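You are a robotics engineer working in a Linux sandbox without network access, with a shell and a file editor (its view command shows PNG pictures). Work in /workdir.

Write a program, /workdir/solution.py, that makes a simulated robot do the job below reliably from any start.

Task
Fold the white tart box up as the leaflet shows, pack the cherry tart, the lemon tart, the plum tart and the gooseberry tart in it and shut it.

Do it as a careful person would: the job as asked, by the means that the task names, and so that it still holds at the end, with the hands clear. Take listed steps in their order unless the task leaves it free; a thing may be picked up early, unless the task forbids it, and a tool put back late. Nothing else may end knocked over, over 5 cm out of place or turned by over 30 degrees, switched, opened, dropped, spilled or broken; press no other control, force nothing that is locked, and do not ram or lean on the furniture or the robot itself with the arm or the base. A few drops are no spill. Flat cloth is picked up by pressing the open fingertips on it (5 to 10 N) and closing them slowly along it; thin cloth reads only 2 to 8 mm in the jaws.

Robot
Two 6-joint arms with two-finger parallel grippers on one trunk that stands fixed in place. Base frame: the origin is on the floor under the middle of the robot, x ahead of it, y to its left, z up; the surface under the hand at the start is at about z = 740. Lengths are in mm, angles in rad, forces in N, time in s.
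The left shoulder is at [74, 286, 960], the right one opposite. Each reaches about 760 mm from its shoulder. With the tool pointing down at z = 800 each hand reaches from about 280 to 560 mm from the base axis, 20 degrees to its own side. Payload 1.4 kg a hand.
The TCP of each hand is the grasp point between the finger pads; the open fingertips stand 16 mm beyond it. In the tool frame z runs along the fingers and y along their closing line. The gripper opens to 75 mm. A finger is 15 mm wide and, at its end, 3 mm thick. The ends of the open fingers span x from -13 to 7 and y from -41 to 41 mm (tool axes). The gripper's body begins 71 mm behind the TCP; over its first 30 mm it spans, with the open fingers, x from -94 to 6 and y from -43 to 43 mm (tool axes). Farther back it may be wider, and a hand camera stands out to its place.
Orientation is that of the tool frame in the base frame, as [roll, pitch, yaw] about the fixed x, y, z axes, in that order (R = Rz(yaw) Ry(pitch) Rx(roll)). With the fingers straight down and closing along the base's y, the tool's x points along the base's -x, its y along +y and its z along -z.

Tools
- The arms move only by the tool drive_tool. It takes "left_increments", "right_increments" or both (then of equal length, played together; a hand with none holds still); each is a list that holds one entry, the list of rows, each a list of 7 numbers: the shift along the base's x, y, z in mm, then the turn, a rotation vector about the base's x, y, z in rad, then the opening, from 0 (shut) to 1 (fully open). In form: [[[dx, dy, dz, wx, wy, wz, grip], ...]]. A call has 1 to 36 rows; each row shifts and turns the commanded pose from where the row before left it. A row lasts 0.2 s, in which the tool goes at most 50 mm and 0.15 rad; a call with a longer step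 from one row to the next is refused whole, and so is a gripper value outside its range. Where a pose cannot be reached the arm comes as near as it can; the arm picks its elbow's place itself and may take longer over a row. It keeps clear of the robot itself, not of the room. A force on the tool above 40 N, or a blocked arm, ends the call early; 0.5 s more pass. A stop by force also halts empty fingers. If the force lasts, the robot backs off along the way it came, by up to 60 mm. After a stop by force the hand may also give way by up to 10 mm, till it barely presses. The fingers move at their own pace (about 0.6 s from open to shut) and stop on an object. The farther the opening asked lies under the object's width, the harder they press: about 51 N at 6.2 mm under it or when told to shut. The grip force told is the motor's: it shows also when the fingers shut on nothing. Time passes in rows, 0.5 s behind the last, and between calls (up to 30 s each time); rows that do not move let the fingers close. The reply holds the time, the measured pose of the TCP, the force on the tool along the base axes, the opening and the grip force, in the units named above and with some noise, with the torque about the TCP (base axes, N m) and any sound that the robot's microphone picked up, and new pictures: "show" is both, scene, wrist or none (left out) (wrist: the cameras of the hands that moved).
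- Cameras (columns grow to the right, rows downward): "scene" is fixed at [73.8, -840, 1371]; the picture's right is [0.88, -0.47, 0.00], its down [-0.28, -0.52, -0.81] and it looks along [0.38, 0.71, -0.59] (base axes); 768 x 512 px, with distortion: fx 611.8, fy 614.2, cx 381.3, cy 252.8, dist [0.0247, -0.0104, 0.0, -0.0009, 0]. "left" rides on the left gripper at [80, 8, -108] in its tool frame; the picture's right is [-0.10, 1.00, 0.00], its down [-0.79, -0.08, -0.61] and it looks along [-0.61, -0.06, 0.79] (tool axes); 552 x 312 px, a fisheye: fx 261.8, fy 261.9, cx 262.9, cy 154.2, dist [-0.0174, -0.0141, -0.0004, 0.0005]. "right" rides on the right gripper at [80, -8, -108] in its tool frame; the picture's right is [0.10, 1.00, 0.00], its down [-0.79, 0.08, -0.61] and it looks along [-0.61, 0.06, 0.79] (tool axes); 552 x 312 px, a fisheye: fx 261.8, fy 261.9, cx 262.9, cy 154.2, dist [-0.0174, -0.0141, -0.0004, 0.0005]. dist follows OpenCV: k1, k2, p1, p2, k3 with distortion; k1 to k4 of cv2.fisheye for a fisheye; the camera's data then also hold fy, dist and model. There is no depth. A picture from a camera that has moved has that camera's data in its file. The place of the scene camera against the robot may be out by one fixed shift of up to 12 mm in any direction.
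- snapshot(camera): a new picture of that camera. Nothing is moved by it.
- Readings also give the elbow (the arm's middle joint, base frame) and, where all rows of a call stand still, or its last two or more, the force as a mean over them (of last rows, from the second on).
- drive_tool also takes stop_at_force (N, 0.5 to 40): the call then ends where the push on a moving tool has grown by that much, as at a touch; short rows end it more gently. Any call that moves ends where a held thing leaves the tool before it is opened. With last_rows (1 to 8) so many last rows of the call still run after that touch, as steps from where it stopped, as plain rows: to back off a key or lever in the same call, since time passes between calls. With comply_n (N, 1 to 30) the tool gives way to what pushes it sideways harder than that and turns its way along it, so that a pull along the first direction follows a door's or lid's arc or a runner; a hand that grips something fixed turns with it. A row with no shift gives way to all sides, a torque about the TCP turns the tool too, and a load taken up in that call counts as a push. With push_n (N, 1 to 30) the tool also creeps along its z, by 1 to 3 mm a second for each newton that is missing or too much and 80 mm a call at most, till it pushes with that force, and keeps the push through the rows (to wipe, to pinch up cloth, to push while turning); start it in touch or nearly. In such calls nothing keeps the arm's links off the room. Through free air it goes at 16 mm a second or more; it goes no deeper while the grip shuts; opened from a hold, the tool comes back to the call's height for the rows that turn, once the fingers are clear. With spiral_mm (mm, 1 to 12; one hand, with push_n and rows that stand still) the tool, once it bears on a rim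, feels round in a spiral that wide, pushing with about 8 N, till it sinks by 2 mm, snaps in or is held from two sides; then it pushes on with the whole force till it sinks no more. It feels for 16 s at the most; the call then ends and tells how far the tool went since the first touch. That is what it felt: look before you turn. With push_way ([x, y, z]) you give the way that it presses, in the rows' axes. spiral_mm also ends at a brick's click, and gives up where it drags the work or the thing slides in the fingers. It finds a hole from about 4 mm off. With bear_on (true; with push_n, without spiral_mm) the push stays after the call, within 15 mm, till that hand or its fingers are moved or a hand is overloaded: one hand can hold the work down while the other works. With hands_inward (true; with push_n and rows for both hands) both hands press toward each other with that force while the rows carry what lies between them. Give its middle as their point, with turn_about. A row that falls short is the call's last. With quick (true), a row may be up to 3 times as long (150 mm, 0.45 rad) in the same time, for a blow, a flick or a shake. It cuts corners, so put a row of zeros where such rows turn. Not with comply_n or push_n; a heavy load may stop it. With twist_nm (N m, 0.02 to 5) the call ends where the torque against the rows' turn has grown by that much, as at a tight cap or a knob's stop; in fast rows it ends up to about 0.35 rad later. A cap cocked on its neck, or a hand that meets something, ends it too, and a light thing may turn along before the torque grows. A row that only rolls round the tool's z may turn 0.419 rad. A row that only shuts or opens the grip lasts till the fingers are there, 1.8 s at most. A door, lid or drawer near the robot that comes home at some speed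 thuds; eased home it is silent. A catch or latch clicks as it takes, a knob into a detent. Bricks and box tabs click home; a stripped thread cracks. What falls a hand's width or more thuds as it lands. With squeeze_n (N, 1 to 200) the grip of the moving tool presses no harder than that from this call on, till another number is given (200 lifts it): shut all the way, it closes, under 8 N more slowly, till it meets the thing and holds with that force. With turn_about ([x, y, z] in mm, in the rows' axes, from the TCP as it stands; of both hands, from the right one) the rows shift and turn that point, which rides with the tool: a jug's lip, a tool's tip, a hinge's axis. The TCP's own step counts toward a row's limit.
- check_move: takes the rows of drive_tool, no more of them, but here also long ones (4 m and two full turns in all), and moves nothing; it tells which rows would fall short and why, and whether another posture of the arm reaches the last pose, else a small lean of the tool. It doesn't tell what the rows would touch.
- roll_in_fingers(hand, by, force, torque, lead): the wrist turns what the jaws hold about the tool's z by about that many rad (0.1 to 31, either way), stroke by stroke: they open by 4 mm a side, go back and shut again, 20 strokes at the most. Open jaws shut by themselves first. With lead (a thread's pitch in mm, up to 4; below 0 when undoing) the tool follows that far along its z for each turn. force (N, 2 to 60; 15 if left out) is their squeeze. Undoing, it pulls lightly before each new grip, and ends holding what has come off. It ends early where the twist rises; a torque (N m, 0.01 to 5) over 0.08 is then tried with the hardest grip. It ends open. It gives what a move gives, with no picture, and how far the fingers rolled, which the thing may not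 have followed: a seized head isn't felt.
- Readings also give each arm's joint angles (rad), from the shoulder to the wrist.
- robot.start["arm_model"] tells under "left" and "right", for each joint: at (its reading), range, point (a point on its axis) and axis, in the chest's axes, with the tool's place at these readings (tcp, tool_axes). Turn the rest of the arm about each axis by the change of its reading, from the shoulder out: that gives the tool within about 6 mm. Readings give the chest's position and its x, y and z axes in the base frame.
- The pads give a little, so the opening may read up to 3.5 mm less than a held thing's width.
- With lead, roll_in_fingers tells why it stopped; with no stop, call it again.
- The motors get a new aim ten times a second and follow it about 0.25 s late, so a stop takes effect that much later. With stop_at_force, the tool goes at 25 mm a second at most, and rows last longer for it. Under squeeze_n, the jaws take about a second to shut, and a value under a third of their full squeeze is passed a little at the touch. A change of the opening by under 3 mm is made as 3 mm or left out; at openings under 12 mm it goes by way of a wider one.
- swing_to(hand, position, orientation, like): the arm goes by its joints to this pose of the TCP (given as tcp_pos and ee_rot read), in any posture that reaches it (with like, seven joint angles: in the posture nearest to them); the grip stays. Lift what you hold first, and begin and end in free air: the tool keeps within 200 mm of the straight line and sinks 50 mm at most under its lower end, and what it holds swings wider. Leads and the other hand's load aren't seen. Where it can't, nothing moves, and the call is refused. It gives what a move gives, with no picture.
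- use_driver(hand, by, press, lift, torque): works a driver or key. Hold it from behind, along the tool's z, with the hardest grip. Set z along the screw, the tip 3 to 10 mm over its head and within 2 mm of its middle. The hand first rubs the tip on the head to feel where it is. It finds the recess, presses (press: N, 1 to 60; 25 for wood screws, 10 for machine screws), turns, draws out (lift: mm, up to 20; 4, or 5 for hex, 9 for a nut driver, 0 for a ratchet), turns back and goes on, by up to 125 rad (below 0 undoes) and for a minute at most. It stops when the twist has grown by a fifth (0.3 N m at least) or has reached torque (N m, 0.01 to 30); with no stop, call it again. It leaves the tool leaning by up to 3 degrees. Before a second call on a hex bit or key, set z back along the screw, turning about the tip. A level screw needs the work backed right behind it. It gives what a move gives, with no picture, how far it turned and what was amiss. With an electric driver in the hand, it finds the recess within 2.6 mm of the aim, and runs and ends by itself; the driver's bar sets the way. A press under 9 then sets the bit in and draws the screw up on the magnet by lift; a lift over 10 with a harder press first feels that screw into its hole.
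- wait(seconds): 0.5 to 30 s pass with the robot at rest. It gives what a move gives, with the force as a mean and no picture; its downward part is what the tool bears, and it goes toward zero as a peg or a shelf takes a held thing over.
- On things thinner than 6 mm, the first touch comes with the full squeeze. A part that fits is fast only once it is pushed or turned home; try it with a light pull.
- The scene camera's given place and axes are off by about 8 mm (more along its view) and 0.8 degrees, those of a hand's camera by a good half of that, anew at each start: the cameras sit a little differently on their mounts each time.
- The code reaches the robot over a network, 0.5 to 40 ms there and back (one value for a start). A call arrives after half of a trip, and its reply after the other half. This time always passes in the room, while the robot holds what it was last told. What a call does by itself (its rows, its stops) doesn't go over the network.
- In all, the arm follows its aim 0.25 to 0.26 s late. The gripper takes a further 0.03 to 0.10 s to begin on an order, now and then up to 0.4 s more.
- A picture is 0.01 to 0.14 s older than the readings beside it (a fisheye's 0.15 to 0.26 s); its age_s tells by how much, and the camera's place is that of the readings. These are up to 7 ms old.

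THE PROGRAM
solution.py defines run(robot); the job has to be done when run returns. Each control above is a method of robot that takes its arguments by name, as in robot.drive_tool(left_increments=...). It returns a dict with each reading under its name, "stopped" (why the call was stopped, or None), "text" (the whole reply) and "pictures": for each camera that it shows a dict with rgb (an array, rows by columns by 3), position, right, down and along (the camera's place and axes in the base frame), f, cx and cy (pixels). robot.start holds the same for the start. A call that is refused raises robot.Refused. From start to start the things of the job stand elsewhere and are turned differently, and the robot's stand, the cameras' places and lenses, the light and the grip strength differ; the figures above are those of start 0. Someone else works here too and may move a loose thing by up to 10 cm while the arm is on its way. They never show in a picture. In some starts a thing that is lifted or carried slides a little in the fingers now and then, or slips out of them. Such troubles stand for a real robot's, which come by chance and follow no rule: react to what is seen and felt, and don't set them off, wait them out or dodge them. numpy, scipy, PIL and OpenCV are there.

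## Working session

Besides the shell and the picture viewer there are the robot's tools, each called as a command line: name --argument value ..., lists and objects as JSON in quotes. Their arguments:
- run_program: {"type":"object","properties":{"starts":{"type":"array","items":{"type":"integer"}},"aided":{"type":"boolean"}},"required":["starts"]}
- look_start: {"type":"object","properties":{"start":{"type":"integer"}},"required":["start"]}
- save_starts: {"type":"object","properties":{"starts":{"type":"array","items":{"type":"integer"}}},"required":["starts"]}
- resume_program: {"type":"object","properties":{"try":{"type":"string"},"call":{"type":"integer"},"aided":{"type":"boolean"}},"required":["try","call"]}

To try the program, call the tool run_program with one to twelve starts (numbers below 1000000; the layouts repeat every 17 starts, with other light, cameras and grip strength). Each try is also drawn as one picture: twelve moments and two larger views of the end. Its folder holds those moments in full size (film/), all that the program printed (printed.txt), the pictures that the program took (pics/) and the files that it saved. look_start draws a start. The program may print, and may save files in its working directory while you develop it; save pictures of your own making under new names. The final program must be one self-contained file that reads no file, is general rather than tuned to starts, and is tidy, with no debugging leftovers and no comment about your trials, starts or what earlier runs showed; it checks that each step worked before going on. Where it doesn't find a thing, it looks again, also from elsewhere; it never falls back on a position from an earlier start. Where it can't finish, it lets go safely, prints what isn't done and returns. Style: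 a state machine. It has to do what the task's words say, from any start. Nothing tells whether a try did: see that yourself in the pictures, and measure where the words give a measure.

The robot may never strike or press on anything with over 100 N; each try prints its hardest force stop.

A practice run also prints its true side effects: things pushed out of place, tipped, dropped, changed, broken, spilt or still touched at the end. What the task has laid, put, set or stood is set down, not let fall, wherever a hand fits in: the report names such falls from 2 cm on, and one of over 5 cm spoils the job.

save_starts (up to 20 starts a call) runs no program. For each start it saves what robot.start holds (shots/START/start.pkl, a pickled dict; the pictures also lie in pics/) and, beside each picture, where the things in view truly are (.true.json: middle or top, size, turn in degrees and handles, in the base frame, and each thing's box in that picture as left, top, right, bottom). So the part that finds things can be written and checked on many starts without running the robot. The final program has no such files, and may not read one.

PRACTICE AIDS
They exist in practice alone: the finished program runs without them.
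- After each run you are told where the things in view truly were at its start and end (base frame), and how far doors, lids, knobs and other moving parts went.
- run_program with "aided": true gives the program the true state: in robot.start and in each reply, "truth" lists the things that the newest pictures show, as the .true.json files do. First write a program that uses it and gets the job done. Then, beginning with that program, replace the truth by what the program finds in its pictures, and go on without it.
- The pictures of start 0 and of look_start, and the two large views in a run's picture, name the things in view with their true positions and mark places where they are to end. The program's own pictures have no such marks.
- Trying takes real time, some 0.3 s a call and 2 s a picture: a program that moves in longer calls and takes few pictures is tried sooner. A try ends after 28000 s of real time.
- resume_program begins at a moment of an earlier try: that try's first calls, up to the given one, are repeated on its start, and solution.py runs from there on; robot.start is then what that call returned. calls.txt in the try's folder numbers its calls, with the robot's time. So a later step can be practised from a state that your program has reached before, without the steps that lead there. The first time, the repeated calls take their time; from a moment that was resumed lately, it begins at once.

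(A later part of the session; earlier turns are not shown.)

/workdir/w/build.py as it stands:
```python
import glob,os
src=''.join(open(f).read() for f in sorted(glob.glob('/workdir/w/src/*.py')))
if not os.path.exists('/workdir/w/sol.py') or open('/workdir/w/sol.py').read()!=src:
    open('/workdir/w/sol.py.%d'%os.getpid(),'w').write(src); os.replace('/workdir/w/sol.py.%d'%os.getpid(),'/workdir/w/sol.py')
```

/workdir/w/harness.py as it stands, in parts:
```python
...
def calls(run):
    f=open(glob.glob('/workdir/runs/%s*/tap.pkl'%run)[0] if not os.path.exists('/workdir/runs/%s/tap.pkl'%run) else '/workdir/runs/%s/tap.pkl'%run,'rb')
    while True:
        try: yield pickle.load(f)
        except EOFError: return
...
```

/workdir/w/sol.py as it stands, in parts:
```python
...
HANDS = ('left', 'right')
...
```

```bash
cd /workdir; python w/lg.py 098; awk '/pack the tarts/{f=1} f' runs/098_start24/log.txt | cut -c1-220 | head -90
```

```text
098_start2 find S1*4 REFIND MOVE*3 S1 FS*5 NS*2 ear*6 in*4 MOVE fr lock FW*4 NW*4 fl*6 ba lid pack*4 shut*3 minq 0.54
   [S1] #82 l FAIL0.42 d(+2 -0 -0.0) NS=77/75
   [S1] #82 l FAIL0.42 d(-4 -31 -0.0)
   [S1] UPSET in look < crease < advance
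   [ear] #333 l q0.74 d(+4 +0 -0.3) NFE=91/3!
   [ear] #350 l q0.78 d(+4 -1 -0.3) NFE=91/2!
   [ear] UPSET in grip_card < lead < fold_ear < advance
   ... 27 more
    [('C', '(-32 25 z12)'), ('L', '(35 29 z12)'), ('P', '(33 -38 z12)'), ('G', '(-32 -38 z12)')]
    The box is folded, packed and shut.
098_start8 find S1*4 MOVE*3 FS*2 NS*5 ear*4 in*4 fr REFIND fr lock FW*4 NW*4 fl*5 ba lid pack*6 shut*4 minq 0.4
   [fr] #395 l FAIL0.45 d(-0 +10 +2.0)
   [fr] #395 l FAIL0.46 d(-10 +10 +2.0)
   [fr] UPSET in look < lift < raise_front < advance
   [lock] #477 >> row 1 (left hand): the held thing left the tool
   [lock] #489 l q0.86 d(+0 +9 +1.7) fr=89/90 ri=88/81! in=91/99! FS=89/89
   [FW] #512 >> row 22 (right hand): the arm was blocked 
   ... 23 more
    [('C', '(34 21 z12)'), ('L', '(-32 26 z12)'), ('P', '(-33 -40 z12)'), ('G', '(31 -38 z12)')]
    The box is folded, packed and shut.
098_start10 find S1*4 MOVE FS*7 NS*2 ear*4 in*4 fr lock FW*4 NW*4 fl*4 ba lid pack*4 TARTS pack*2 REFIND PUT pack shut*3 minq 0.5
   [FS] #123 >> row 15 (right hand): the arm was blocked 
   [FS] #148 >> row 23 (right hand): the held thing left the tool
   [FW] #446 >> row 13 (right hand): the force on the tool passed its limit at 40 N (the readings are from after the stop)
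   [FW] #461 r q0.63 d(-15 +9 +2.1) FW=92/83!
   [NW] #465 r q0.63 d(-13 +10 +2.4) FW=92/84!
   [lid] #570 >>  the left forearm leant on something, up to 4 N
   ... 7 more
    [('C', '(37 27 z12)'), ('L', '(-31 24 z12)'), ('P', '(-31 -35 z12)'), ('G', '(34 -34 z12)')]
    The box is folded, packed and shut.
098_start15 find S1*5 MOVE REFIND MOVE FS NS*6 ear*4 in*5 MOVE*2 fr REFIND fr lock FW*5 NW*5 fl*5 ba lid pack*4 shut*3 minq 0.54
   [S1] #79 >> row 13 (left hand): the arm was blocked 
   [MOVE] #99 l FAIL0.50 d(+2 -6 -1.4)
   [MOVE] #99 l FAIL0.48 d(+5 +3 -1.4)
   [MOVE] UPSET in look < carry_carton < move_carton < advance
   [NS] #152 >> row 23 (left hand): the held thing left the tool
   [fr] #362 l FAIL0.50 d(-1 -5 -0.4)
   ... 16 more
    [('C', '(31 29 z12)'), ('L', '(-34 30 z12)'), ('P', '(-33 -34 z12)'), ('G', '(36 -38 z12)')]
    The box is folded, packed and shut.
098_start16 find S1*5 MOVE*2 FS*5 NS ear*4 in*5 MOVE*2 REFIND in*5 fr lock FW*5 NW*7 fl*5 ba lid pack*3 PUT pack shut REFIND shut*3 minq 0.49
   [in] UPSET in look < crease < advance
   [MOVE] #399 l FAIL0.37 d(-3 -11 -1.0)
   [MOVE] #399 l FAIL0.37 d(-3 -11 -1.0)
   [MOVE] UPSET in look < carry_carton < move_carton < advance
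   [lock] #538 l q0.86 d(-3 -9 -1.9) fr=89/90 ri=89/81! in=90/99! FS=89/89
   [FW] #562 >> row 16 (right hand): the arm was blocked 
   ... 29 more
    [('C', '(34 25 z12)'), ('L', '(33 -43 z12)'), ('P', '(-32 -37 z12)'), ('G', '(-28 27 z12)')]
    The box is folded, packed and shut.
098_start21 find MOVE*3 S1*5 MOVE FS*4 NS*2 ear*4 in*4 fr lock FW*5 NW*7 fl*5 ba lid pack*2 TARTS pack*4 shut*3 minq 0.53
   [fr] #424 l q0.70/0.70/0.69 d(+4 -7 -1.5) fr=27/27 in=64/56!
   [lock] #431 r q0.79 d(+7 -6 -1.4) in=64/56!
   [lock] #441 l q0.67 d(+9 -8 -1.4) ri=1/6 in=64/56! NS=92/91
   [lock] #469 >> row 1 (left hand): the held thing left the tool
   [lock] #474 >> row 2 (left hand): the held thing left the tool
   [lock] #476 >> row 2 (left hand): the held thing left the tool
   ... 8 more
    [('C', '(-34 -38 z12)'), ('L', '(33 27 z12)'), ('P', '(-35 28 z12)'), ('G', '(34 -33 z12)')]
    The box is folded, packed and shut.
098_start22 find S1*5 MOVE*2 FS*5 NS*2 ear*4 in*5 MOVE fr lock FW*4 NW*5 fl*4 ba lid pack*4 shut*3 minq 0.54
   [FS] #173 >> row 23 (left hand): the arm was blocked 
   [FW] #475 r q0.75 d(-3 +7 +2.7) FW=10/17!
   [shut] #826 r q0.87/0.29/0.85 d(+1 +8 +2.4) ba=87/90 li=86/84 fl=91/78!
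   [shut] #848 r q0.85/0.82/0.83 d(-1 +10 +2.5) li=93/88 fl=87/78!
    [('C', '(-32 25 z12)'), ('L', '(-38 -44 z12)'), ('P', '(35 27 z12)'), ('G', '(34 -34 z12)')]
    The box is folded, packed and shut.
098_start24 find S1*5 MOVE*2 FS*5 NS*5 ear*4 in*5 fr lock FW*8 NW*5 fl*4 ba lid pack*3 TARTS*10 minq 0.54
   [S1] #90 >> row 23 (left hand): the held thing left the tool
   [FS] #172 >> row 13 (left hand): the arm was blocked 
   [in] #365 >> row 17 (left hand): the held thing left the tool
   [fr] #436 l q0.68/0.68/0.43 d(+5 +2 +0.0) fr=28/28 ri=2/7 in=66/58!
   [lock] #443 r q0.75 d(+5 +3 -0.3) ri=2/7 in=66/58!
   [lock] #451 l q0.73 d(+2 +0 -1.2) ri=2/7 in=66/57! NS=91/91
   ... 10 more
    [('L', '(32 27 z12)'), ('G', '(-35 23 z12)')]
    Stopped: could not find the tarts. 
098_start28 find S1*4 MOVE FS*8 NS*2 ear*4 in*4 fr lock FW*5 NW*4 fl*5 ba lid pack*4 shut*3 minq 0.51
   [FS] #109 >> row 1 (left hand): the arm was blocked 
   [FS] #123 >> row 15 (left hand): the arm was blocked 
   [FS] #143 >> row 15 (left hand): the arm was blocked 
   [lock] #421 l q0.85 d(+7 +8 +0.8) fr=89/89 ri=88/81! in=91/99! FS=89/89
   [FW] #444 >> row 14 (right hand): the arm was blocked
   [FW] #458 >> row 21 (right hand): the arm was blocked 
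   ... 15 more
    [('C', '(31 27 z12)'), ('L', '(30 -36 z12)'), ('P', '(-37 27 z12)'), ('G', '(-31 -38 z12)')]
    The box is folded, packed and shut.
098_start29 find MOVE TARTS MOVE*3 S1*4 MOVE FS*6 NS*3 ear*4 in*5 fr lock FW*5 NW*4 fl*5 ba lid REFIND lid pack*5 shut*3 minq 0.36
   [MOVE] #67 >> row 9 (right hand): the held thing left the tool
   [MOVE] UPSET in check_grip < set_down < move_tart < move_carton
   [lock] #532 >> row 2 (left hand): the held thing left the tool
   [lock] #535 >> row 3 (left hand): the held thing left the tool
   [lock] #546 l q0.84 d(-9 +2 +0.2) fr=89/89 ri=89/81! in=90/99! FS=89/89
   [FW] #553 r q0.77 d(-8 +0 +0.0) ri=89/81! in=90/99!
   ... 41 more
    [('C', '(33 -38 z12)'), ('L', '(31 23 z12)'), ('P', '(-30 -36 z12)'), ('G', '(-31 23 z12)')]
    The box is folded, packed and shut.
098_start31 find S1*5 MOVE*2 FS*5 NS*3 ear*4 in*5 fr MOVE lock FW*5 NW*4 fl*3 ba lid pack*5 shut*3 minq 0.51
   [FS] #180 >> row 24 (left hand): the arm was blocked 
   [fr] #409 l q0.68/0.68/0.34 d(-4 -4 -0.1) fr=30/29 ri=-1/6 in=63/55!
   [MOVE] #413 l q0.60 d(-2 -4 -0.1) ri=-1/6 in=63/55!
   [MOVE] #425 l q0.57 d(-1 -4 -0.2) ri=-1/6 in=63/55!
   [lock] #432 r q0.68 d(-2 -4 -0.3) ri=-1/6! in=63/55!
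   [lock] #442 l q0.66 d(-1 -6 -0.3) ri=-1/7! in=63/55! NS=92/92
   ... 5 more
    [('C', '(-38 -36 z12)'), ('L', '(-31 24 z12)'), ('P', '(33 22 z12)'), ('G', '(33 -36 z12)')]
    The box is folded, packed and shut.
098_start45 find S1*4 MOVE FS*8 NS*2 ear*4 in*4 MOVE in*2 fr REFIND fr lock FW*5 NW*4 fl*4 ba lid pack*4 TARTS pack shut*3 minq 0.51
   [FS] #110 >> row 1 (left hand): the arm was blocked 
   [FS] #122 >> row 15 (left hand): the arm was blocked 
   [FS] #154 >> row 23 (left hand): the arm was blocked
   [FS] #168 >> row 20 (left hand): the held thing left the tool
   [fr] #390 l FAIL0.47 d(+7 +8 +0.6) ri=1/7 in=84/78
   [fr] #390 l FAIL0.46 d(+17 -2 +0.6) ri=1/7 in=84/78
   ... 24 more
    [('C', '(33 28 z12)'), ('L', '(-33 -36 z12)'), ('P', '(-39 28 z12)'), ('G', '(34 -40 z12)')]
    The box is folded, packed and shut.
#694 t1568 pack the tarts
    room 22 (lemon,left,6,18,75) (lemon,left,27,18,64)
    #698 spot_tart  c(388 398)d(+6 +4) g(485 -375)d(-6 +0) p(400 -448)d(+3 -11) l(616 350)d(+9 -2)
    #703 spot_tart  c(388 398)d(+6 +4) g(485 -375)d(-6 +0) p(400 -448)d(+3 -11) l(618 347)d(+11 -4)
    carry (204 366 49) (90 150 49) (90 150 116)
    #713 l q0.87 (392 -6 y-2) d(+5 -4 -0.7)
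    grip [-3.  0.  0.] w45.1
    #729 l q0.75 (392 -6 y-2) d(+5 -3 -0.8)
    #729 count_packed  c(388 398)d(+6 +4) g(485 -375)d(-6 +0) p(400 -448)d(+3 -11) L(430 15)d(+5 -5)in(32 27 z12)
#729 t1614 pack the tarts
    room 20 (gooseberry,right,-10,5,75) (gooseberry,right,-33,5,64)
    #736 spot_tart  c(388 398)d(+6 +4) p(400 -448)d(+3 -11) g(488 -385)d(-2 -10) L(430 15)d(+5 -5)in(32 27 z12)
    #741 spot_tart  c(388 398)d(+6 +4) p(400 -448)d(+3 -11) g(492 -388)d(+1 -12) L(430 15)d(+5 -5)in(32 27 z12)
    carry (114 -374 49) (215 -251 49) (216 -94 49) (206 -97 118)
    #749 r q0.72 (392 -6 y-2) d(+4 -4 -0.7)
    grip [-0.9 -0.7 -0.2] w42.7
    #768 l q0.69 (392 -6 y-2) d(+4 -4 -0.8)
    #768 count_packed  c(388 398)d(+6 +4) p(400 -448)d(+3 -11) L(429 16)d(+4 -4)in(32 27 z12) G(363 14)d(+5 -4)in(-35 23 z12)
#768 t1677 pack the tarts
    room 17 (plum,right,-24,5,75) (plum,right,132,5,64)
    #775 spot_tart  c(388 398)d(+6 +4) p(392 -450)d(-6 -14) L(429 16)d(+4 -4)in(32 27 z12) G(363 14)d(+5 -4)in(-35 23 z12)
    #780 spot_tart  c(388 398)d(+6 +4) p(394 -448)d(-4 -12) L(429 16)d(+4 -4)in(32 27 z12) G(363 14)d(+5 -4)in(-35 23 z12)
    #788 >> stopped in row 30 (right hand): the held thing left the tool; the commanded pose is now the measured one 
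    carry (19 -438 49) (175 -250 49) (175 -90 49) (166 -94 118)
    UPSET in check_grip < set_down < move_tart < pack
#796 t1724 find the tarts
    #803 l q0.72 (392 -6 y-2) d(+4 -4 -0.8)
    #803 count_packed  c(388 398)d(+6 +4) L(429 14)d(+4 -6)in(32 27 z12) G(363 14)d(+5 -4)in(-35 23 z12)
    #841 find_tarts  c(390 395)d(+8 +1) L(429 14)d(+4 -6)in(32 27 z12) G(363 14)d(+5 -4)in(-35 23 z12)
#841 t1780 find the tarts
    #845 l q0.73 (392 -6 y-2) d(+4 -3 -0.8)
    #845 count_packed  c(390 395)d(+8 +1) L(429 15)d(+4 -5)in(32 27 z12) G(363 15)d(+5 -3)in(-35 23 z12)
    #883 find_tarts  c(388 398)d(+6 +4) L(429 15)d(+4 -5)in(32 27 z12) G(363 15)d(+5 -3)in(-35 23 z12)
#883 t1828 find the tarts
    #887 l q0.72 (392 -6 y-2) d(+4 -3 -0.8)
    #887 count_packed  c(388 398)d(+6 +4) L(429 15)d(+4 -5)in(32 27 z12) G(363 15)d(+5 -3)in(-35 23 z12)
    #925 find_tarts  c(390 395)d(+8 +1) L(429 15)d(+4 -5)in(32 27 z12) G(363 15)d(+5 -3)in(-35 23 z12)
#925 t1876 find the tarts
    #929 l q0.73 (392 -6 y-2) d(+4 -3 -0.8)
    #929 count_packed  c(390 395)d(+8 +1) L(429 15)d(+4 -5)in(32 27 z12) G(363 15)d(+5 -3)in(-35 23 z12)
    #967 find_tarts  c(388 395)d(+6 +1) L(429 15)d(+4 -5)in(32 27 z12) G(363 15)d(+5 -3)in(-35 23 z12)
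#967 t1924 find the tarts
    #971 l q0.73 (392 -6 y-2) d(+4 -3 -0.8)
    #971 count_packed  c(388 395)d(+6 +1) L(429 15)d(+4 -5)in(32 27 z12) G(363 15)d(+5 -3)in(-35 23 z12)
    #1009 find_tarts  c(390 398)d(+8 +4) L(429 15)d(+4 -5)in(32 27 z12) G(363 15)d(+5 -3)in(-35 23 z12)
#1009 t1972 find the tarts
    #1013 l q0.72 (392 -6 y-2) d(+4 -3 -0.8)
    #1013 count_packed  c(390 398)d(+8 +4) L(429 15)d(+4 -5)in(32 27 z12) G(363 15)d(+5 -3)in(-35 23 z12)
    #1051 find_tarts  c(390 395)d(+8 +1) L(429 15)d(+4 -5)in(32 27 z12) G(363 15)d(+5 -3)in(-35 23 z12)
#1051 t2020 find the tarts
    #1055 l q0.73 (392 -6 y-2) d(+4 -3 -0.8) in=96/102
    #1055 count_packed  c(390 395)d(+8 +1) L(429 15)d(+4 -5)in(32 27 z12) G(363 15)d(+5 -3)in(-35 23 z12)
    #1093 find_tarts  c(390 392)d(+8 -2) L(429 15)d(+4 -5)in(32 27 z12) G(363 15)d(+5 -3)in(-35 23 z12)
#1093 t2068 find the tarts
    #1097 l q0.71 (392 -6 y-2) d(+4 -3 -0.8) in=96/102
    #1097 count_packed  c(390 392)d(+8 -2) L(429 15)d(+4 -5)in(32 27 z12) G(363 15)d(+5 -3)in(-35 23 z12)
    #1135 find_tarts  c(388 398)d(+6 +4) L(429 15)d(+4 -5)in(32 27 z12) G(363 15)d(+5 -3)in(-35 23 z12)
#1135 t2115 find the tarts
    #1139 l q0.70 (392 -6 y-2) d(+4 -3 -0.8) in=96/104!
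    #1139 count_packed  c(388 398)d(+6 +4) L(429 15)d(+4 -5)in(32 27 z12) G(363 15)d(+5 -3)in(-35 23 z12)
    #1177 find_tarts  c(390 395)d(+8 +1) L(429 15)d(+4 -5)in(32 27 z12) G(363 15)d(+5 -3)in(-35 23 z12)
#1177 t2163 find the tarts
END #1183 t2173 (392 -6 y-2) d(+4 -3 -0.8) fr=90/88 ri=83/84 in=96/104! ba=?/46 li=?/10 fl=54/54 NS=89/89 NFE=90/93 NBE=90/91 NW=?/85 FS=89/89 FFE=90/90 FBE=86/86 FW=?/86
```

```bash
cd /workdir; awk '/pack the tarts/{f=1} f' runs/098_start28/log.txt | cut -c1-220 | head -70; cat w/x12.py; cat w/src/b_table.py
```

```text
#612 t1364 pack the tarts
    room 20 (lemon,left,1,30,75) (lemon,left,-38,30,64)
    #616 spot_tart  c(398 448)d(+6 +6) g(400 -402)d(+7 +4) p(542 -402)d(+8 +2) l(628 317)d(+5 +17)
    #620 spot_tart  c(398 448)d(+6 +6) g(400 -402)d(+7 +4) p(542 -402)d(+8 +2) l(628 313)d(+6 +13)
    carry (232 284 48) (90 150 48) (90 150 111)
    #630 l q0.71 (424 -7 y6) d(+9 +9 +1.2) in=91/98! ba=43/45 li=12/9
    grip [-3.  0.  0.] w45.5
    #643 l q0.75 (424 -7 y6) d(+9 +10 +1.2) in=91/98!
    #643 count_packed  c(398 448)d(+6 +6) g(400 -402)d(+7 +4) p(542 -402)d(+8 +2) L(468 -28)d(+10 +11)in(30 -36 z12)
#643 t1406 pack the tarts
    room 20 (plum,right,78,5,75) (plum,right,-23,5,64)
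    #650 spot_tart  c(398 448)d(+6 +6) g(400 -402)d(+7 +4) p(558 -393)d(+23 +11) L(468 -28)d(+10 +11)in(30 -36 z12)
    #654 spot_tart  c(398 448)d(+6 +6) g(400 -402)d(+7 +4) p(557 -394)d(+22 +10) L(468 -28)d(+10 +11)in(30 -36 z12)
    carry (73 -409 48) (190 -250 48) (181 -95 48) (181 -95 118)
    #665 r q0.69 (424 -7 y6) d(+9 +10 +1.1) in=91/98!
    grip [-3.  0.  0.] w46.0
    #681 l q0.68 (424 -7 y6) d(+9 +10 +1.1) in=91/98
    #681 count_packed  c(398 448)d(+6 +6) g(400 -402)d(+7 +4) L(467 -28)d(+9 +11)in(30 -36 z12) P(394 24)d(+9 +8)in(-37 27 z12)
#681 t1474 pack the tarts
    room 18 (cherry,left,24,5,75) (cherry,left,-128,5,64)
    #685 spot_tart  g(400 -402)d(+7 +4) c(389 454)d(-3 +12) L(467 -28)d(+9 +11)in(30 -36 z12) P(394 24)d(+9 +8)in(-37 27 z12)
    #690 spot_tart  g(400 -402)d(+7 +4) c(390 454)d(-2 +12) L(467 -28)d(+9 +11)in(30 -36 z12) P(394 24)d(+9 +8)in(-37 27 z12)
    carry (13 453 48) (0 150 48) (0 150 118)
    #700 l q0.53 (424 -7 y6) d(+8 +10 +1.1) in=91/97 FBE=90/90
    grip [-3.  0.  0.] w46.2
    #716 l q0.69 (424 -7 y6) d(+8 +10 +1.1) in=91/97
    #716 count_packed  g(400 -402)d(+7 +4) C(461 33)d(+9 +10)in(31 27 z12) L(467 -28)d(+9 +11)in(30 -36 z12) P(394 24)d(+9 +8)in(-37 27 z12)
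#716 t1522 pack the tarts
    room 16 (gooseberry,right,-17,5,75) (gooseberry,right,52,5,64)
    #723 spot_tart  g(412 -400)d(+20 +6) C(461 33)d(+9 +10)in(31 27 z12) L(467 -28)d(+9 +11)in(30 -36 z12) P(394 24)d(+9 +8)in(-37 27 z12)
    #728 spot_tart  g(414 -400)d(+22 +6) C(461 33)d(+9 +10)in(31 27 z12) L(467 -28)d(+9 +11)in(30 -36 z12) P(394 24)d(+9 +8)in(-37 27 z12)
    carry (-68 -398 48) (190 -250 48) (181 -95 48) (181 -95 118)
    #737 r q0.83 (424 -7 y6) d(+8 +10 +1.2)
    grip [-3.  0.  0.] w38.0
    #755 l q0.65 (424 -7 y6) d(+8 +10 +1.1) in=91/97
    #755 count_packed  C(461 33)d(+9 +10)in(31 27 z12) L(467 -28)d(+9 +11)in(30 -36 z12) P(393 24)d(+8 +8)in(-37 27 z12) G(407 -39)d(+10 +9)in(-31 -38 z12)
#755 t1586 shut the lid
    #762 r q0.83/0.83/0.84 (424 -7 y6) d(+8 +10 +1.2) li=12/12
    room 29 (left,90,-35,0) (right,20)
    room 40 (left,18)
    #769 l q0.66 (424 -7 y6) d(+9 +9 +1.2) in=91/96
#801 t1659 shut the lid
    #808 r q0.88/0.32/0.88 (424 -6 y6) d(+9 +8 +0.7) ba=87/88 li=88/88 fl=?/93 NW=88/85
    room 40 (left,0,20)
    #815 l q0.90/0.90/0.90 (424 -6 y6) d(+9 +8 +0.9) ri=88/85 in=91/96 fl=90/86
#823 t1719 shut the lid
    #830 r q0.85/0.81/0.85 (424 -6 y6) d(+9 +10 +1.0) li=91/88 fl=88/93 NS=89/92
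    room 40 (left,0,20)
    #837 l q0.93/0.92/0.92 (424 -6 y6) d(+9 +9 +0.9) in=91/97 fl=88/87
END #846 t1765 (424 -6 y6) d(+9 +9 +0.9) fr=89/89 ri=88/86 in=91/97 ba=?/89 li=91/90 fl=88/87 NS=89/92 NFE=90/87 NBE=?/91 NW=88/84 FS=?/89 FFE=90/89 FBE=?/90 FW=88/89
from harness import *
import glob
for pat in sys.argv[1:]:
  for d in sorted(glob.glob('/workdir/runs/%s*'%pat)):
    run=d.split('/')[-1]; cur={}
    for n,name,k,r in calls(run):
        if name!='drive_tool': continue
        for h in HANDS:
            if h+'_increments' in k:
                rows=k[h+'_increments'][0]
                if k.get('squeeze_n')==4 and len(rows)>=12 and rows[-1][6]==0: cur[h]=[n,[]]
                if h in cur:
                    if rows[-1][6]>0:
                        n0,L=cur.pop(h); g=[x[1] for x in L]; w=[x[0] for x in L]
                        flag=max(g)>6 or max(w)-min(w)>2
                        print(run,h[0],n0,'Fz%.0f'%L[0][2],' '.join('%.1f/%.1f'%x[:2] for x in L) if flag else 'w%.1f g%.1f..%.1f'%(w[0],min(g),max(g)))
                    else: cur[h][1].append((r[h+'_opening'],r[h+'_grip_force'],r[h+'_force'][2]))


# ---------------------------------------------------------------- the table and the tarts

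# Tints are the logarithms of red over green and of green over blue. These are taken from the table's wood.
PASTRY = vec(0.01, 0.2)
FILLINGS = {'cherry': vec(1.2, -0.3), 'lemon': vec(-0.15, 1.0), 'plum': vec(0.45, -0.75), 'gooseberry': vec(-0.43, 0.72)}
TART_RADIUS, TART_HEIGHT, FILLING_HEIGHT = 26.5, 20.0, 17.5
CELL = 6.0


def grid(xs, ys, z):
    return np.dstack([*np.meshgrid(xs, ys, indexing='ij'), np.full((len(xs), len(ys)), z)])


def ring(inner, outer, step):
    side = np.arange(-round(30 / step), round(30 / step) + 1) * step
    r = np.hypot(side, side[:, None])
    weight = np.clip((np.minimum(r - inner, outer - r)) / step + 0.5, 0, 1)
    return np.float32(weight / weight.sum())


class Table:
    """What the cameras have shown of the table: bare wood, white things beside the carton, and the tarts' feet."""

    def __init__(self, box):
        self.box = box
        self.cells = grid(np.arange(170, 830, CELL), np.arange(-660, 661, CELL), TABLE)
        self.bare, self.white = np.zeros((2, *self.cells.shape[:2]), bool)
        self.jumps, self.pairs = np.zeros((2, len(self.cells) - 2))
        self.edge = self.cells[0, 0, 0]
        self.wood = {}
        self.tarts, self.packed = {}, {}

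    def in_slots(self):
        return {name: self.box.at(spot) for name, spot in self.packed.items()}

    def feet(self):
        """The feet of all tarts whose place is known, loose or packed."""
        return {**self.tarts, **self.in_slots()}

    def tint(self, hand, view):
        if hand not in self.wood:
            self.wood[hand] = np.median(view.tint[(view.card < 0.05) & (view.hidden == 0)], 0)
        return view.tint - self.wood[hand]

    def pixels(self, hand, view, spots):
        axes, eye = self.box.camera(hand)
        return view.project((spots - eye) @ axes)

    def chart(self, hand, view):
        pixels, tint = self.pixels(hand, view, self.cells), self.tint(hand, view)
        clear = view.sample(view.hidden, pixels, 1) < 0.1
        red, yellow = (view.sample(cv2.blur(tint[..., k], (3, 3)), pixels) for k in (0, 1))
        carton = np.zeros(clear.shape, np.uint8)
        for outline in self.box.outlines():
            cv2.fillConvexPoly(carton, np.int32((outline - self.cells[0, 0])[:, 1::-1] / CELL + 0.5), 1)
        clear &= cv2.dilate(carton, np.ones((7, 7))) == 0
        wood = clear & (np.abs(red - 0.8 * yellow) < 0.2) & (red + yellow > -0.4)
        self.bare |= wood
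        self.white |= cv2.morphologyEx(np.uint8(clear & (view.sample(view.card, pixels) > 0.7)),
                                       cv2.MORPH_OPEN, np.ones((3, 3))) > 0
        self.trace_edge(wood[2:] & clear[:-2], np.hypot(red[2:] - red[:-2], yellow[2:] - yellow[:-2]) > 0.1)

    def trace_edge(self, pairs, jumps):
        """The table's near edge is the line across it along which the tint jumps from that of wood to another."""
        self.pairs += pairs.sum(1)
        self.jumps += (pairs & jumps).sum(1)
        x = self.cells[1:-1, 0, 0]
        share = self.jumps / (self.pairs + 60) * (x < 360)
        self.edge = x[share.argmax() if share.max() > 0.45 else 0]

    def from_leaflet(self, spots):
        """How far spots are from the leaflet, which leans back from its foot."""
        foot = self.white & ~self.bare & (self.cells[..., 0] > 450) & (np.abs(self.cells[..., 1]) < 450)
        away = cv2.distanceTransform(np.uint8(~foot), cv2.DIST_L2, 5) * CELL
        below = (spots - self.cells[0, 0]) @ np.array([[0, 1], [1, 0], [0, -0.4]]) / CELL
        return View.sample(away, below.reshape(1, -1, 2), 500).reshape(spots.shape[:-1])

    def free_spots(self, margin):
        bare = cv2.morphologyEx(np.uint8(self.bare), cv2.MORPH_CLOSE, np.ones((11, 11))) & ~self.white
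        bare[self.cells[..., 0] <= self.edge] = 0
        return self.cells[cv2.distanceTransform(np.pad(bare, 1), cv2.DIST_L2, 5)[1:-1, 1:-1] * CELL > margin]

    def match(self, hand, view, name, around, reach):
        """The foot of the best likeness of a tart within reach of a place and at its height, and how good it is."""
        step = 1.5 if reach < 200 else 2.5
        side = np.arange(-reach - 30, reach + 31, step)
        spots = grid(around[0] + side, around[1] + side, around[2] + FILLING_HEIGHT)
        pixels, tint = self.pixels(hand, view, spots), self.tint(hand, view) - PASTRY
        colour = FILLINGS[name] - PASTRY
        along, aside = (tint @ (c / (colour @ colour)) for c in (colour, colour[::-1] * (1, -1)))
        nearest = tint @ unit(colour) >= np.max([tint @ unit(c - PASTRY) for c in FILLINGS.values()], 0)
        filling = view.sample(nearest * np.clip((along - 1.2 * np.abs(aside) - 0.15) / 0.45, 0, 1), pixels)
        pastry = view.sample((np.abs(tint[..., 0]) < 0.25) & (tint[..., 1] > -0.3), pixels)
        mean = lambda image, *radii: cv2.filter2D(image, -1, ring(*radii, step), borderType=cv2.BORDER_CONSTANT)
        score = ((mean(filling, 11, 20) - mean(filling, 20.5, 29) - 0.3 * mean(filling, -9, 4))
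                 * (2 * mean(pastry, 21.5, 25)).clip(0, 1))
        best = np.unravel_index(np.argmax(score), score.shape)
        return spots[best] - FILLING_HEIGHT * Z, score[best]
```

```bash
cd /workdir/w; sed -i "s/k.get('squeeze_n')==4/k.get('squeeze_n')==3/" x12.py; python x12.py 098; cat x11.py
```

```text
098_start10 r 597 Fz2 w43.4 g4.1..4.8
098_start10 r 626 Fz0 w43.4 g4.0..5.1
098_start10 l 663 Fz-0 w43.4 g4.0..4.9
098_start10 r 700 Fz-0 43.6/4.1 43.6/4.0 18.8/0.0 0.0/37.8 0.0/37.8 0.0/37.8 0.0/37.9 0.0/37.5
098_start10 r 738 Fz0 47.4/1.6 44.2/4.4 44.2/3.0 44.2/3.9 44.2/3.6 44.2/4.2 44.2/3.5 44.2/3.2 44.2/4.6 44.2/3.6 44.2/2.9 44.2/3.4 44.2/3.7 44.2/3.8 44.2/3.6
098_start10 l 777 Fz0 w43.4 g3.8..4.9
098_start15 r 647 Fz0 w42.0 g4.9..5.8
098_start15 l 685 Fz-0 w46.0 g2.1..2.8
098_start15 l 711 Fz-1 w46.4 g1.6..2.7
098_start15 r 746 Fz0 w45.1 g2.1..3.0
098_start16 r 111 Fz1 43.4/6.1 43.4/5.3 43.4/5.3 43.4/5.2 43.4/4.8 43.4/5.2 43.4/5.1 43.4/5.4 43.4/5.2 43.4/5.0 43.4/4.8 43.4/5.5
098_start16 r 362 Fz1 w46.6 g2.2..3.3
098_start16 l 765 Fz1 w43.7 g4.6..5.3
098_start16 r 802 Fz-0 w45.3 g3.1..4.1
098_start16 r 838 Fz1 w43.5 g4.4..5.6
098_start16 l 874 Fz-0 50.1/2.5 47.7/2.2 47.7/2.8 47.7/2.5 47.7/2.0 47.7/1.9 47.5/2.7 47.5/1.8 47.5/2.3 47.5/2.2 47.7/2.5 47.5/2.4 47.5/2.1 46.2/3.4
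098_start2 r 102 Fz1 w47.7 g1.8..2.6
098_start2 r 134 Fz-0 w46.4 g2.4..3.2
098_start2 l 694 Fz-0 w43.9 g4.8..5.7
098_start2 l 723 Fz1 w46.4 g2.1..2.8
098_start2 r 760 Fz-0 w47.7 g1.5..2.5
098_start2 r 798 Fz0 w46.4 g2.1..3.3
098_start21 r 65 Fz0 w44.4 g3.9..5.1
098_start21 r 94 Fz-0 w44.2 g3.6..4.8
098_start21 l 706 Fz1 w45.3 g2.9..4.0
098_start21 l 733 Fz2 44.4/3.8 44.4/4.3 14.3/0.1 0.0/2.8 0.0/3.9 0.0/3.1 0.0/3.5 0.0/3.5
098_start21 l 770 Fz0 w46.7 g1.7..2.8
098_start21 r 808 Fz0 w46.5 g2.1..3.1
098_start21 l 846 Fz0 w46.5 g2.3..2.8
098_start21 r 879 Fz0 w45.5 g2.6..3.5
098_start22 r 114 Fz2 w47.5 g2.1..2.4
098_start22 r 642 Fz2 w47.0 g1.7..2.5
098_start22 l 677 Fz0 w43.5 g4.6..5.6
098_start22 l 712 Fz-0 w47.5 g1.3..2.6
098_start22 r 750 Fz2 w46.5 g2.1..3.3
098_start24 r 118 Fz1 w44.0 g3.8..4.8
098_start24 l 709 Fz-0 w45.1 g2.7..4.0
098_start24 r 745 Fz1 w42.9 g4.6..5.9
098_start24 r 786 Fz2 46.6/2.1 47.1/1.0 16.5/0.1 0.0/21.3 0.0/20.2 0.0/20.4 0.0/21.5 0.0/21.3
098_start28 l 626 Fz-0 w45.8 g2.4..3.5
098_start28 r 660 Fz1 w46.2 g2.1..3.0
098_start28 l 696 Fz0 w46.2 g1.9..2.9
098_start28 r 732 Fz4 43.5/5.7 36.8/8.5 38.0/6.9 38.0/7.3 38.0/7.1 38.0/6.9 38.0/7.3 38.0/7.1 38.0/7.1 38.0/6.5 38.0/7.2 38.0/7.2 38.0/7.0 38.0/7.0
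098_start29 r 65 Fz0 45.1/2.7 45.1/2.6 33.5/0.0 11.6/0.1 0.0/43.8 0.0/44.1 0.0/43.9 0.0/44.3
098_start29 r 109 Fz-1 w46.5 g1.6..2.7
098_start29 r 141 Fz-1 w46.1 g1.6..2.3
098_start29 r 771 Fz0 w46.5 g1.9..2.4
098_start29 l 806 Fz-0 w44.7 g2.5..3.4
098_start29 r 844 Fz-0 w45.0 g2.3..3.3
098_start29 l 880 Fz0 w46.0 g1.6..2.8
098_start31 r 114 Fz-0 w45.2 g3.1..4.0
098_start31 r 656 Fz0 w46.5 g1.8..2.9
098_start31 l 691 Fz0 w46.2 g2.0..3.4
098_start31 l 732 Fz1 w44.1 g4.0..4.9
098_start31 r 767 Fz1 w46.4 g2.1..3.1
098_start45 l 676 Fz-1 w45.0 g2.5..3.5
098_start45 r 714 Fz2 w44.0 g3.0..3.8
098_start45 l 752 Fz1 w42.0 g5.1..5.8
098_start45 r 787 Fz0 46.5/1.9 46.5/1.7 18.0/0.1 0.2/0.1 0.2/0.0 0.2/0.1 0.2/0.0 0.2/0.0
098_start45 r 824 Fz-0 w46.2 g2.0..2.6
098_start8 l 115 Fz1 w46.8 g2.5..3.4
098_start8 r 144 Fz1 w46.6 g2.1..3.7
098_start8 l 666 Fz1 w47.5 g2.0..2.7
098_start8 l 699 Fz0 w45.6 g2.7..4.1
098_start8 l 730 Fz-0 w47.3 g1.8..2.8
098_start8 r 769 Fz0 w46.6 g2.7..3.7
098_start8 r 808 Fz1 w46.6 g2.5..3.5
098_start8 l 844 Fz1 w47.8 g1.5..2.8
from harness import *
a=sys.argv[1:]; last=None
for n,name,k,r in calls(a[0].replace('s','_start')):
    if int(a[1])<=n<=int(a[2]) and 't' in r:
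        T={t['name'].replace('white tart box','').strip() or 'box':t for t in r.get('truth') or []}; T={SH.get(k_,k_):t for k_,t in T.items()}
        b=T.get('box'); f=lambda v:','.join('%.0f'%x for x in v)
        hs=[h for h in HANDS if h+'_increments' in k]
        st=(b and '%s y%.0f%s'%(f(b['centre'][:2]),b['yaw']%360-180,' t%d'%b['tilt'] if b['tilt'] else ''),' '.join('%s=%.0f'%(AB[x],T[x]['now']) if x in AB else '%s%s'%(x[0],f(T[x]['centre'])) for x in [y.replace('_',' ') for y in a[3:]] if x in T))
        print(n,*['%s%d %s w%.0f F%s'%(h[0],len(k[h+'_increments'][0]),f(r[h+'_tcp_pos']),r[h+'_opening'],f(r[h+'_force'])) for h in hs] or [name],*(st if st!=last else ()),r.get('heard') or '',(r.get('stopped') or '')[11:60]); last=st
```

```bash
cd /workdir/w; cat > x20.py <<'E'
from harness import *
run,n0,n1=sys.argv[1],int(sys.argv[2]),int(sys.argv[3])
run=run.replace('s','_start')
for n,name,k,r in calls(run):
    if n0<=n<=n1:
        hs=[h for h in HANDS if h+'_increments' in k] or [k.get('camera')]
        o='#%d %s t%.1f '%(n,name[:5],r.get('t',0))
        for h in hs:
            if h in HANDS and h+'_tcp_pos' in r:
                o+='%s rows%d ask%.0f tcp%s F%s w%.1f g%.1f '%(h[0],len(k.get(h+'_increments',[[]])[0]),75*k[h+'_increments'][0][-1][6] if h+'_increments' in k else -1,np.array(r[h+'_tcp_pos']),np.array(r[h+'_force']),r[h+'_opening'],r[h+'_grip_force'])
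        o+=str({a:b for a,b in k.items() if 'incre' not in a and a not in('show','camera')})+str(r.get('heard') or '')+str(r.get('stopped') or '')
        for t in r.get('truth') or []:
            if t['name'].endswith(' tart') and sys.argv[4] in t['name']: o+=' %s %s tilt%s yaw%s'%(t['name'][:3],t['centre'],t.get('tilt'),t.get('yaw'))
        print(o)
E
python x20.py 098s28 720 750 goose; python x20.py 098s24 775 812 plum
```

```text
#720 drive t1531.1 r rows1 ask75 tcp[ 268.7 -394.   978.2] F[ 0.3 -0.2  0. ] w75.0 g0.1 {} goo [393.0, -406.0, 750.0] tilt0 yaw123.0
#721 drive t1533.8 r rows11 ask75 tcp[ 374.3 -400.4  863.8] F[-1.3  0.4  0.1] w75.0 g0.1 {} goo [393.0, -406.0, 750.0] tilt0 yaw123.0
#722 drive t1534.8 r rows2 ask75 tcp[ 374.7 -400.5  863.7] F[-0.8 -0.2 -0.7] w75.0 g0.0 {'squeeze_n': 200} goo [393.0, -406.0, 750.0] tilt0 yaw123.0
#723 snaps t0.0 {} goo [393.0, -406.0, 750.0] tilt0 yaw123.0
#724 drive t1536.1 r rows3 ask75 tcp[ 390.5 -400.9  800.1] F[0.8 0.4 1.2] w75.0 g0.1 {} goo [393.0, -406.0, 750.0] tilt0 yaw123.0
#725 drive t1536.8 r rows1 ask75 tcp[ 387.9 -400.3  793.4] F[-1.  -0.2  0.8] w75.0 g0.0 {} goo [393.0, -406.0, 750.0] tilt0 yaw123.0
#726 drive t1537.5 r rows1 ask75 tcp[ 390.2 -399.9  794.3] F[-0.9  0.1  0. ] w75.0 g0.0 {} goo [393.0, -406.0, 750.0] tilt0 yaw123.0
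#727 drive t1538.3 r rows1 ask75 tcp[ 392.7 -401.8  797.7] F[ 0.4 -0.3 -0.6] w75.0 g0.0 {} goo [393.0, -406.0, 750.0] tilt0 yaw123.0
#728 snaps t0.0 {} goo [393.0, -406.0, 750.0] tilt0 yaw123.0
#729 drive t1539.2 r rows1 ask75 tcp[ 393.2 -400.   798.3] F[-1.8  0.5 -0.1] w75.0 g0.1 {} goo [393.0, -406.0, 750.0] tilt0 yaw123.0
#730 drive t1540.1 r rows2 ask75 tcp[ 394.4 -400.7  762.7] F[ 0.7  0.1 -0.4] w75.0 g0.0 {} goo [393.0, -406.0, 750.0] tilt0 yaw123.0
#731 drive t1540.8 r rows1 ask75 tcp[ 391.6 -400.1  759.3] F[0.4 0.3 0.1] w75.0 g0.0 {} goo [393.0, -406.0, 750.0] tilt0 yaw123.0
#732 drive t1544.3 r rows12 ask0 tcp[ 389.7 -399.8  758.5] F[-0.2 -0.5  3.5] w43.5 g5.7 {'squeeze_n': 3} goo [393.0, -407.0, 750.0] tilt0 yaw123.0
#733 drive t1546.0 r rows3 ask0 tcp[ 389.8 -400.3  784. ] F[-0.5  0.3  0.1] w36.8 g8.5 {} goo [393.0, -407.0, 774.0] tilt0 yaw124.0
#734 drive t1554.9 r rows36 ask0 tcp[486.5 -79.7 859.8] F[ 1.8  0.9 -1.6] w38.0 g6.9 {} goo [486.0, -67.0, 849.0] tilt9 yaw-144.0
#735 drive t1556.2 r rows4 ask0 tcp[390.7 -64.5 880.9] F[ 1.8  2.2 -0.4] w38.0 g7.3 {} goo [393.0, -51.0, 870.0] tilt0 yaw-167.0
#736 drive t1557.2 r rows2 ask0 tcp[389.4 -63.5 880.5] F[ 1.1  1.4 -0.6] w38.0 g7.1 {'squeeze_n': 3} goo [393.0, -51.0, 870.0] tilt0 yaw-167.0
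#737 snaps t0.0 {} goo [393.0, -51.0, 870.0] tilt0 yaw-167.0
#738 drive t1558.0 r rows1 ask0 tcp[388.8 -65.5 880.9] F[ 1.2  0.1 -0.9] w38.0 g6.9 {} goo [391.0, -52.0, 871.0] tilt0 yaw-167.0
#739 drive t1559.0 r rows2 ask0 tcp[392.9 -61.5 830.2] F[-0.1  0.3 -0.3] w38.0 g7.3 {} goo [396.0, -49.0, 821.0] tilt0 yaw-167.0
#740 drive t1559.7 r rows1 ask0 tcp[392.4 -61.  828.8] F[-1.2 -0.7 -0.2] w38.0 g7.1 {} goo [396.0, -48.0, 819.0] tilt0 yaw-167.0
#741 drive t1560.4 r rows1 ask0 tcp[393.2 -59.7 830.2] F[ 2.1  0.2 -0.6] w38.0 g7.1 {} goo [396.0, -47.0, 820.0] tilt0 yaw-167.0
#742 drive t1561.5 r rows3 ask0 tcp[392.6 -62.2 768.2] F[ 0.2 -0.7  0.1] w38.0 g6.5 {} goo [396.0, -49.0, 758.0] tilt0 yaw-167.0
#743 drive t1562.3 r rows1 ask0 tcp[390.7 -61.6 767.7] F[-0.8 -0.3  0.2] w38.0 g7.2 {} goo [394.0, -49.0, 758.0] tilt0 yaw-167.0
#744 drive t1563.0 r rows1 ask0 tcp[393.3 -60.7 767.1] F[ 2.   0.6 -1. ] w38.0 g7.2 {} goo [397.0, -48.0, 757.0] tilt1 yaw-167.0
#745 drive t1563.7 r rows1 ask0 tcp[391.  -62.8 767.3] F[ 0.1  0.  -0.3] w38.0 g7.0 {} goo [394.0, -50.0, 757.0] tilt0 yaw-167.0
#746 drive t1565.3 r rows5 ask0 tcp[393.7 -60.7 762.9] F[ 0.  -0.7  2.7] w38.0 g7.0 {} goo [397.0, -48.0, 753.0] tilt0 yaw-167.0
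#747 drive t1566.8 r rows4 ask64 tcp[393.7 -60.9 762.9] F[-0.4  0.5  1.2] w64.0 g0.0 {} goo [397.0, -48.0, 753.0] tilt0 yaw-167.0
#748 drive t1569.1 r rows9 ask64 tcp[391.1 -65.9 881.1] F[ 0.2 -0.9 -0.6] w64.0 g0.0 {} goo [397.0, -48.0, 753.0] tilt0 yaw-167.0
#749 drive t1570.5 r rows4 ask64 tcp[390.5 -64.7 973.8] F[ 0.  -0.3 -1.1] w64.0 g0.1 {} goo [397.0, -48.0, 753.0] tilt0 yaw-167.0
#750 drive t1576.2 r rows26 ask75 tcp[ 269.8 -394.4  973.9] F[ 0.5 -1.6  1.2] w75.0 g0.0 {} goo [397.0, -48.0, 753.0] tilt0 yaw-167.0
#775 snaps t0.0 {} plu [397.0, -437.0, 750.0] tilt0 yaw90.0
#776 drive t1691.5 r rows3 ask75 tcp[ 394.7 -446.9  793.3] F[0.2 0.1 0.1] w74.8 g0.0 {} plu [397.0, -437.0, 750.0] tilt0 yaw90.0
#777 drive t1692.3 r rows1 ask75 tcp[ 391.6 -447.8  790.9] F[ 1.   0.4 -1.3] w74.8 g0.0 {} plu [397.0, -437.0, 750.0] tilt0 yaw90.0
#778 drive t1693.0 r rows1 ask75 tcp[ 390.7 -447.2  791.8] F[0.  0.3 0. ] w74.8 g0.0 {} plu [397.0, -437.0, 750.0] tilt0 yaw90.0
#779 drive t1693.7 r rows1 ask75 tcp[ 393.2 -447.8  793.9] F[-0.1  0.5  0.2] w74.8 g0.0 {} plu [397.0, -437.0, 750.0] tilt0 yaw90.0
#780 snaps t0.0 {} plu [397.0, -437.0, 750.0] tilt0 yaw90.0
#781 drive t1694.6 r rows1 ask75 tcp[ 393.8 -445.1  793.6] F[ 0.9 -0.9  0.2] w74.8 g0.0 {} plu [397.0, -437.0, 750.0] tilt0 yaw90.0
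#782 drive t1695.5 r rows2 ask75 tcp[ 393.9 -444.3  758.6] F[ 0.8 -0.1  0. ] w74.8 g0.1 {} plu [397.0, -437.0, 750.0] tilt0 yaw90.0
#783 drive t1696.2 r rows1 ask75 tcp[ 392.7 -445.   757.5] F[-1.   1.5  0.9] w74.8 g0.0 {} plu [397.0, -437.0, 750.0] tilt0 yaw90.0
#784 drive t1697.0 r rows1 ask75 tcp[ 393.  -444.9  757.4] F[-2.4  1.2  1. ] w74.8 g0.1 {} plu [397.0, -437.0, 750.0] tilt0 yaw90.0
#785 drive t1697.7 r rows1 ask75 tcp[ 393.1 -445.1  757.4] F[-1.2  1.3  1.3] w74.8 g0.0 {} plu [397.0, -437.0, 750.0] tilt0 yaw90.0
#786 drive t1702.2 r rows12 ask0 tcp[ 396.  -446.9  756.9] F[-1.3 -0.2  1.6] w46.6 g2.1 {'squeeze_n': 3} plu [395.0, -443.0, 750.0] tilt1 yaw90.0
#787 drive t1704.0 r rows3 ask0 tcp[ 394.1 -446.8  779.9] F[-0.8  0.4 -1. ] w47.1 g1.0 {} plu [393.0, -442.0, 761.0] tilt1 yaw91.0
#788 drive t1712.2 r rows36 ask0 tcp[523.6 -90.4 857.2] F[1.4 0.1 0.3] w16.5 g0.1 {}stopped in row 30 (right hand): the held thing left the tool; the commanded pose is now the measured one plu [624.0, -186.0, 750.0] tilt180 yaw-97.0
#789 drive t1713.8 r rows5 ask0 tcp[523.9 -90.9 857. ] F[ 0.   0.3 -0.1] w0.0 g21.3 {} plu [624.0, -186.0, 750.0] tilt180 yaw-97.0
#790 drive t1715.3 r rows5 ask0 tcp[523.9 -90.9 857. ] F[ 0.1  0.2 -0.3] w0.0 g20.2 {} plu [624.0, -186.0, 750.0] tilt180 yaw-97.0
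#791 drive t1716.9 r rows5 ask0 tcp[523.9 -90.9 857. ] F[0.1 0.  0.3] w0.0 g20.4 {} plu [624.0, -186.0, 750.0] tilt180 yaw-97.0
#792 drive t1718.4 r rows5 ask0 tcp[523.9 -90.9 857. ] F[-0.2  0.2 -0.3] w0.0 g21.5 {} plu [624.0, -186.0, 750.0] tilt180 yaw-97.0
#793 drive t1719.9 r rows5 ask0 tcp[523.9 -90.9 857. ] F[ 0.   0.1 -0.1] w0.0 g21.3 {} plu [624.0, -186.0, 750.0] tilt180 yaw-97.0
#794 drive t1721.7 r rows4 ask75 tcp[523.9 -90.9 857.1] F[-0.7  0.4  0.3] w74.8 g0.0 {} plu [624.0, -186.0, 750.0] tilt180 yaw-97.0
#795 drive t1723.0 l rows4 ask75 tcp[278.9 397.6 978.7] F[ 0.5 -0.1  0.1] w75.0 g0.1 r rows4 ask75 tcp[523.9 -90.8 857.1] F[-0.1  0.  -0.5] w74.8 g0.0 {} plu [624.0, -186.0, 750.0] tilt180 yaw-97.0
#796 drive t1723.7 l rows1 ask75 tcp[278.9 397.6 978.7] F[-0.8  0.4  0.2] w75.0 g0.1 r rows1 ask75 tcp[523.6 -91.6 864.3] F[-1.8 -1.1 -0.4] w74.8 g0.1 {} plu [624.0, -186.0, 750.0] tilt180 yaw-97.0
#797 drive t1725.2 r rows4 ask75 tcp[513.  -96.8 966.1] F[-1.8 -1.4 -1.3] w74.8 g0.1 {} plu [624.0, -186.0, 750.0] tilt180 yaw-97.0
#798 drive t1731.7 r rows30 ask75 tcp[ 293.9 -399.   976.7] F[ 1.4 -0.1  0.5] w74.8 g0.0 {} plu [624.0, -186.0, 750.0] tilt180 yaw-97.0
#799 drive t1732.6 r rows2 ask75 tcp[ 293.8 -399.   976.6] F[0.7 0.2 1. ] w74.8 g0.0 {'squeeze_n': 200} plu [624.0, -186.0, 750.0] tilt180 yaw-97.0
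#800 drive t1733.4 l rows1 ask75 tcp[278.9 397.6 978.7] F[-0.2  0.4  0. ] w75.0 g0.0 {} plu [624.0, -186.0, 750.0] tilt180 yaw-97.0
#801 drive t1740.1 l rows31 ask75 tcp[403.6  31.3 893.4] F[0.4 0.5 0.5] w75.0 g0.1 {} plu [624.0, -186.0, 750.0] tilt180 yaw-97.0
#802 drive t1741.0 l rows2 ask75 tcp[403.4  31.1 893.3] F[-0.2  1.  -1.2] w75.0 g0.0 {'squeeze_n': 200} plu [624.0, -186.0, 750.0] tilt180 yaw-97.0
#803 snaps t0.0 {} plu [624.0, -186.0, 750.0] tilt180 yaw-97.0
#804 drive t1742.0 l rows1 ask75 tcp[403.5  31.1 893.3] F[-1.3  1.3  0.2] w75.0 g0.1 r rows1 ask75 tcp[ 293.4 -399.1  976.3] F[0.5 0.6 1. ] w74.8 g0.2 {} plu [624.0, -186.0, 750.0] tilt180 yaw-97.0
#805 drive t1746.1 l rows18 ask75 tcp[345.3 248.6 960.6] F[-0.1 -0.1  1. ] w75.0 g0.0 r rows18 ask75 tcp[ 349.8 -245.3 1053. ] F[-1.5 -0.6 -0.9] w74.8 g0.1 {} plu [624.0, -186.0, 750.0] tilt180 yaw-97.0
#806 drive t1747.0 l rows2 ask75 tcp[344.2 249.  961.5] F[ 0.4 -0.9  0.2] w75.0 g0.0 r rows2 ask75 tcp[ 349.8 -245.3 1053. ] F[-1.3 -0.7 -1.1] w74.8 g0.1 {'squeeze_n': 200} plu [624.0, -186.0, 750.0] tilt180 yaw-97.0
#807 snaps t0.0 {} plu [624.0, -186.0, 750.0] tilt180 yaw-97.0
#808 snaps t0.0 {} plu [624.0, -186.0, 750.0] tilt180 yaw-97.0
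#809 drive t1748.3 l rows1 ask75 tcp[344.2 249.  961.5] F[ 0.6 -0.3 -0.7] w75.0 g0.2 r rows1 ask75 tcp[ 349.8 -245.2 1053.1] F[-1.1  0.4 -1.1] w74.8 g0.0 {} plu [624.0, -186.0, 750.0] tilt180 yaw-97.0
#810 drive t1750.8 l rows10 ask75 tcp[257.4 344.7 959.8] F[ 0.1 -0.8  0.7] w75.0 g0.1 r rows10 ask75 tcp[ 269.8 -344.5  952.9] F[0.1 0.2 0.4] w74.8 g0.0 {} plu [624.0, -186.0, 750.0] tilt180 yaw-97.0
#811 drive t1751.8 l rows2 ask75 tcp[257.2 344.8 959.7] F[0.8 0.7 0.2] w75.0 g0.0 r rows2 ask75 tcp[ 269.8 -344.5  952.9] F[0.  0.5 0.9] w74.8 g0.0 {'squeeze_n': 200} plu [624.0, -186.0, 750.0] tilt180 yaw-97.0
#812 snaps t0.0 {} plu [624.0, -186.0, 750.0] tilt180 yaw-97.0
```

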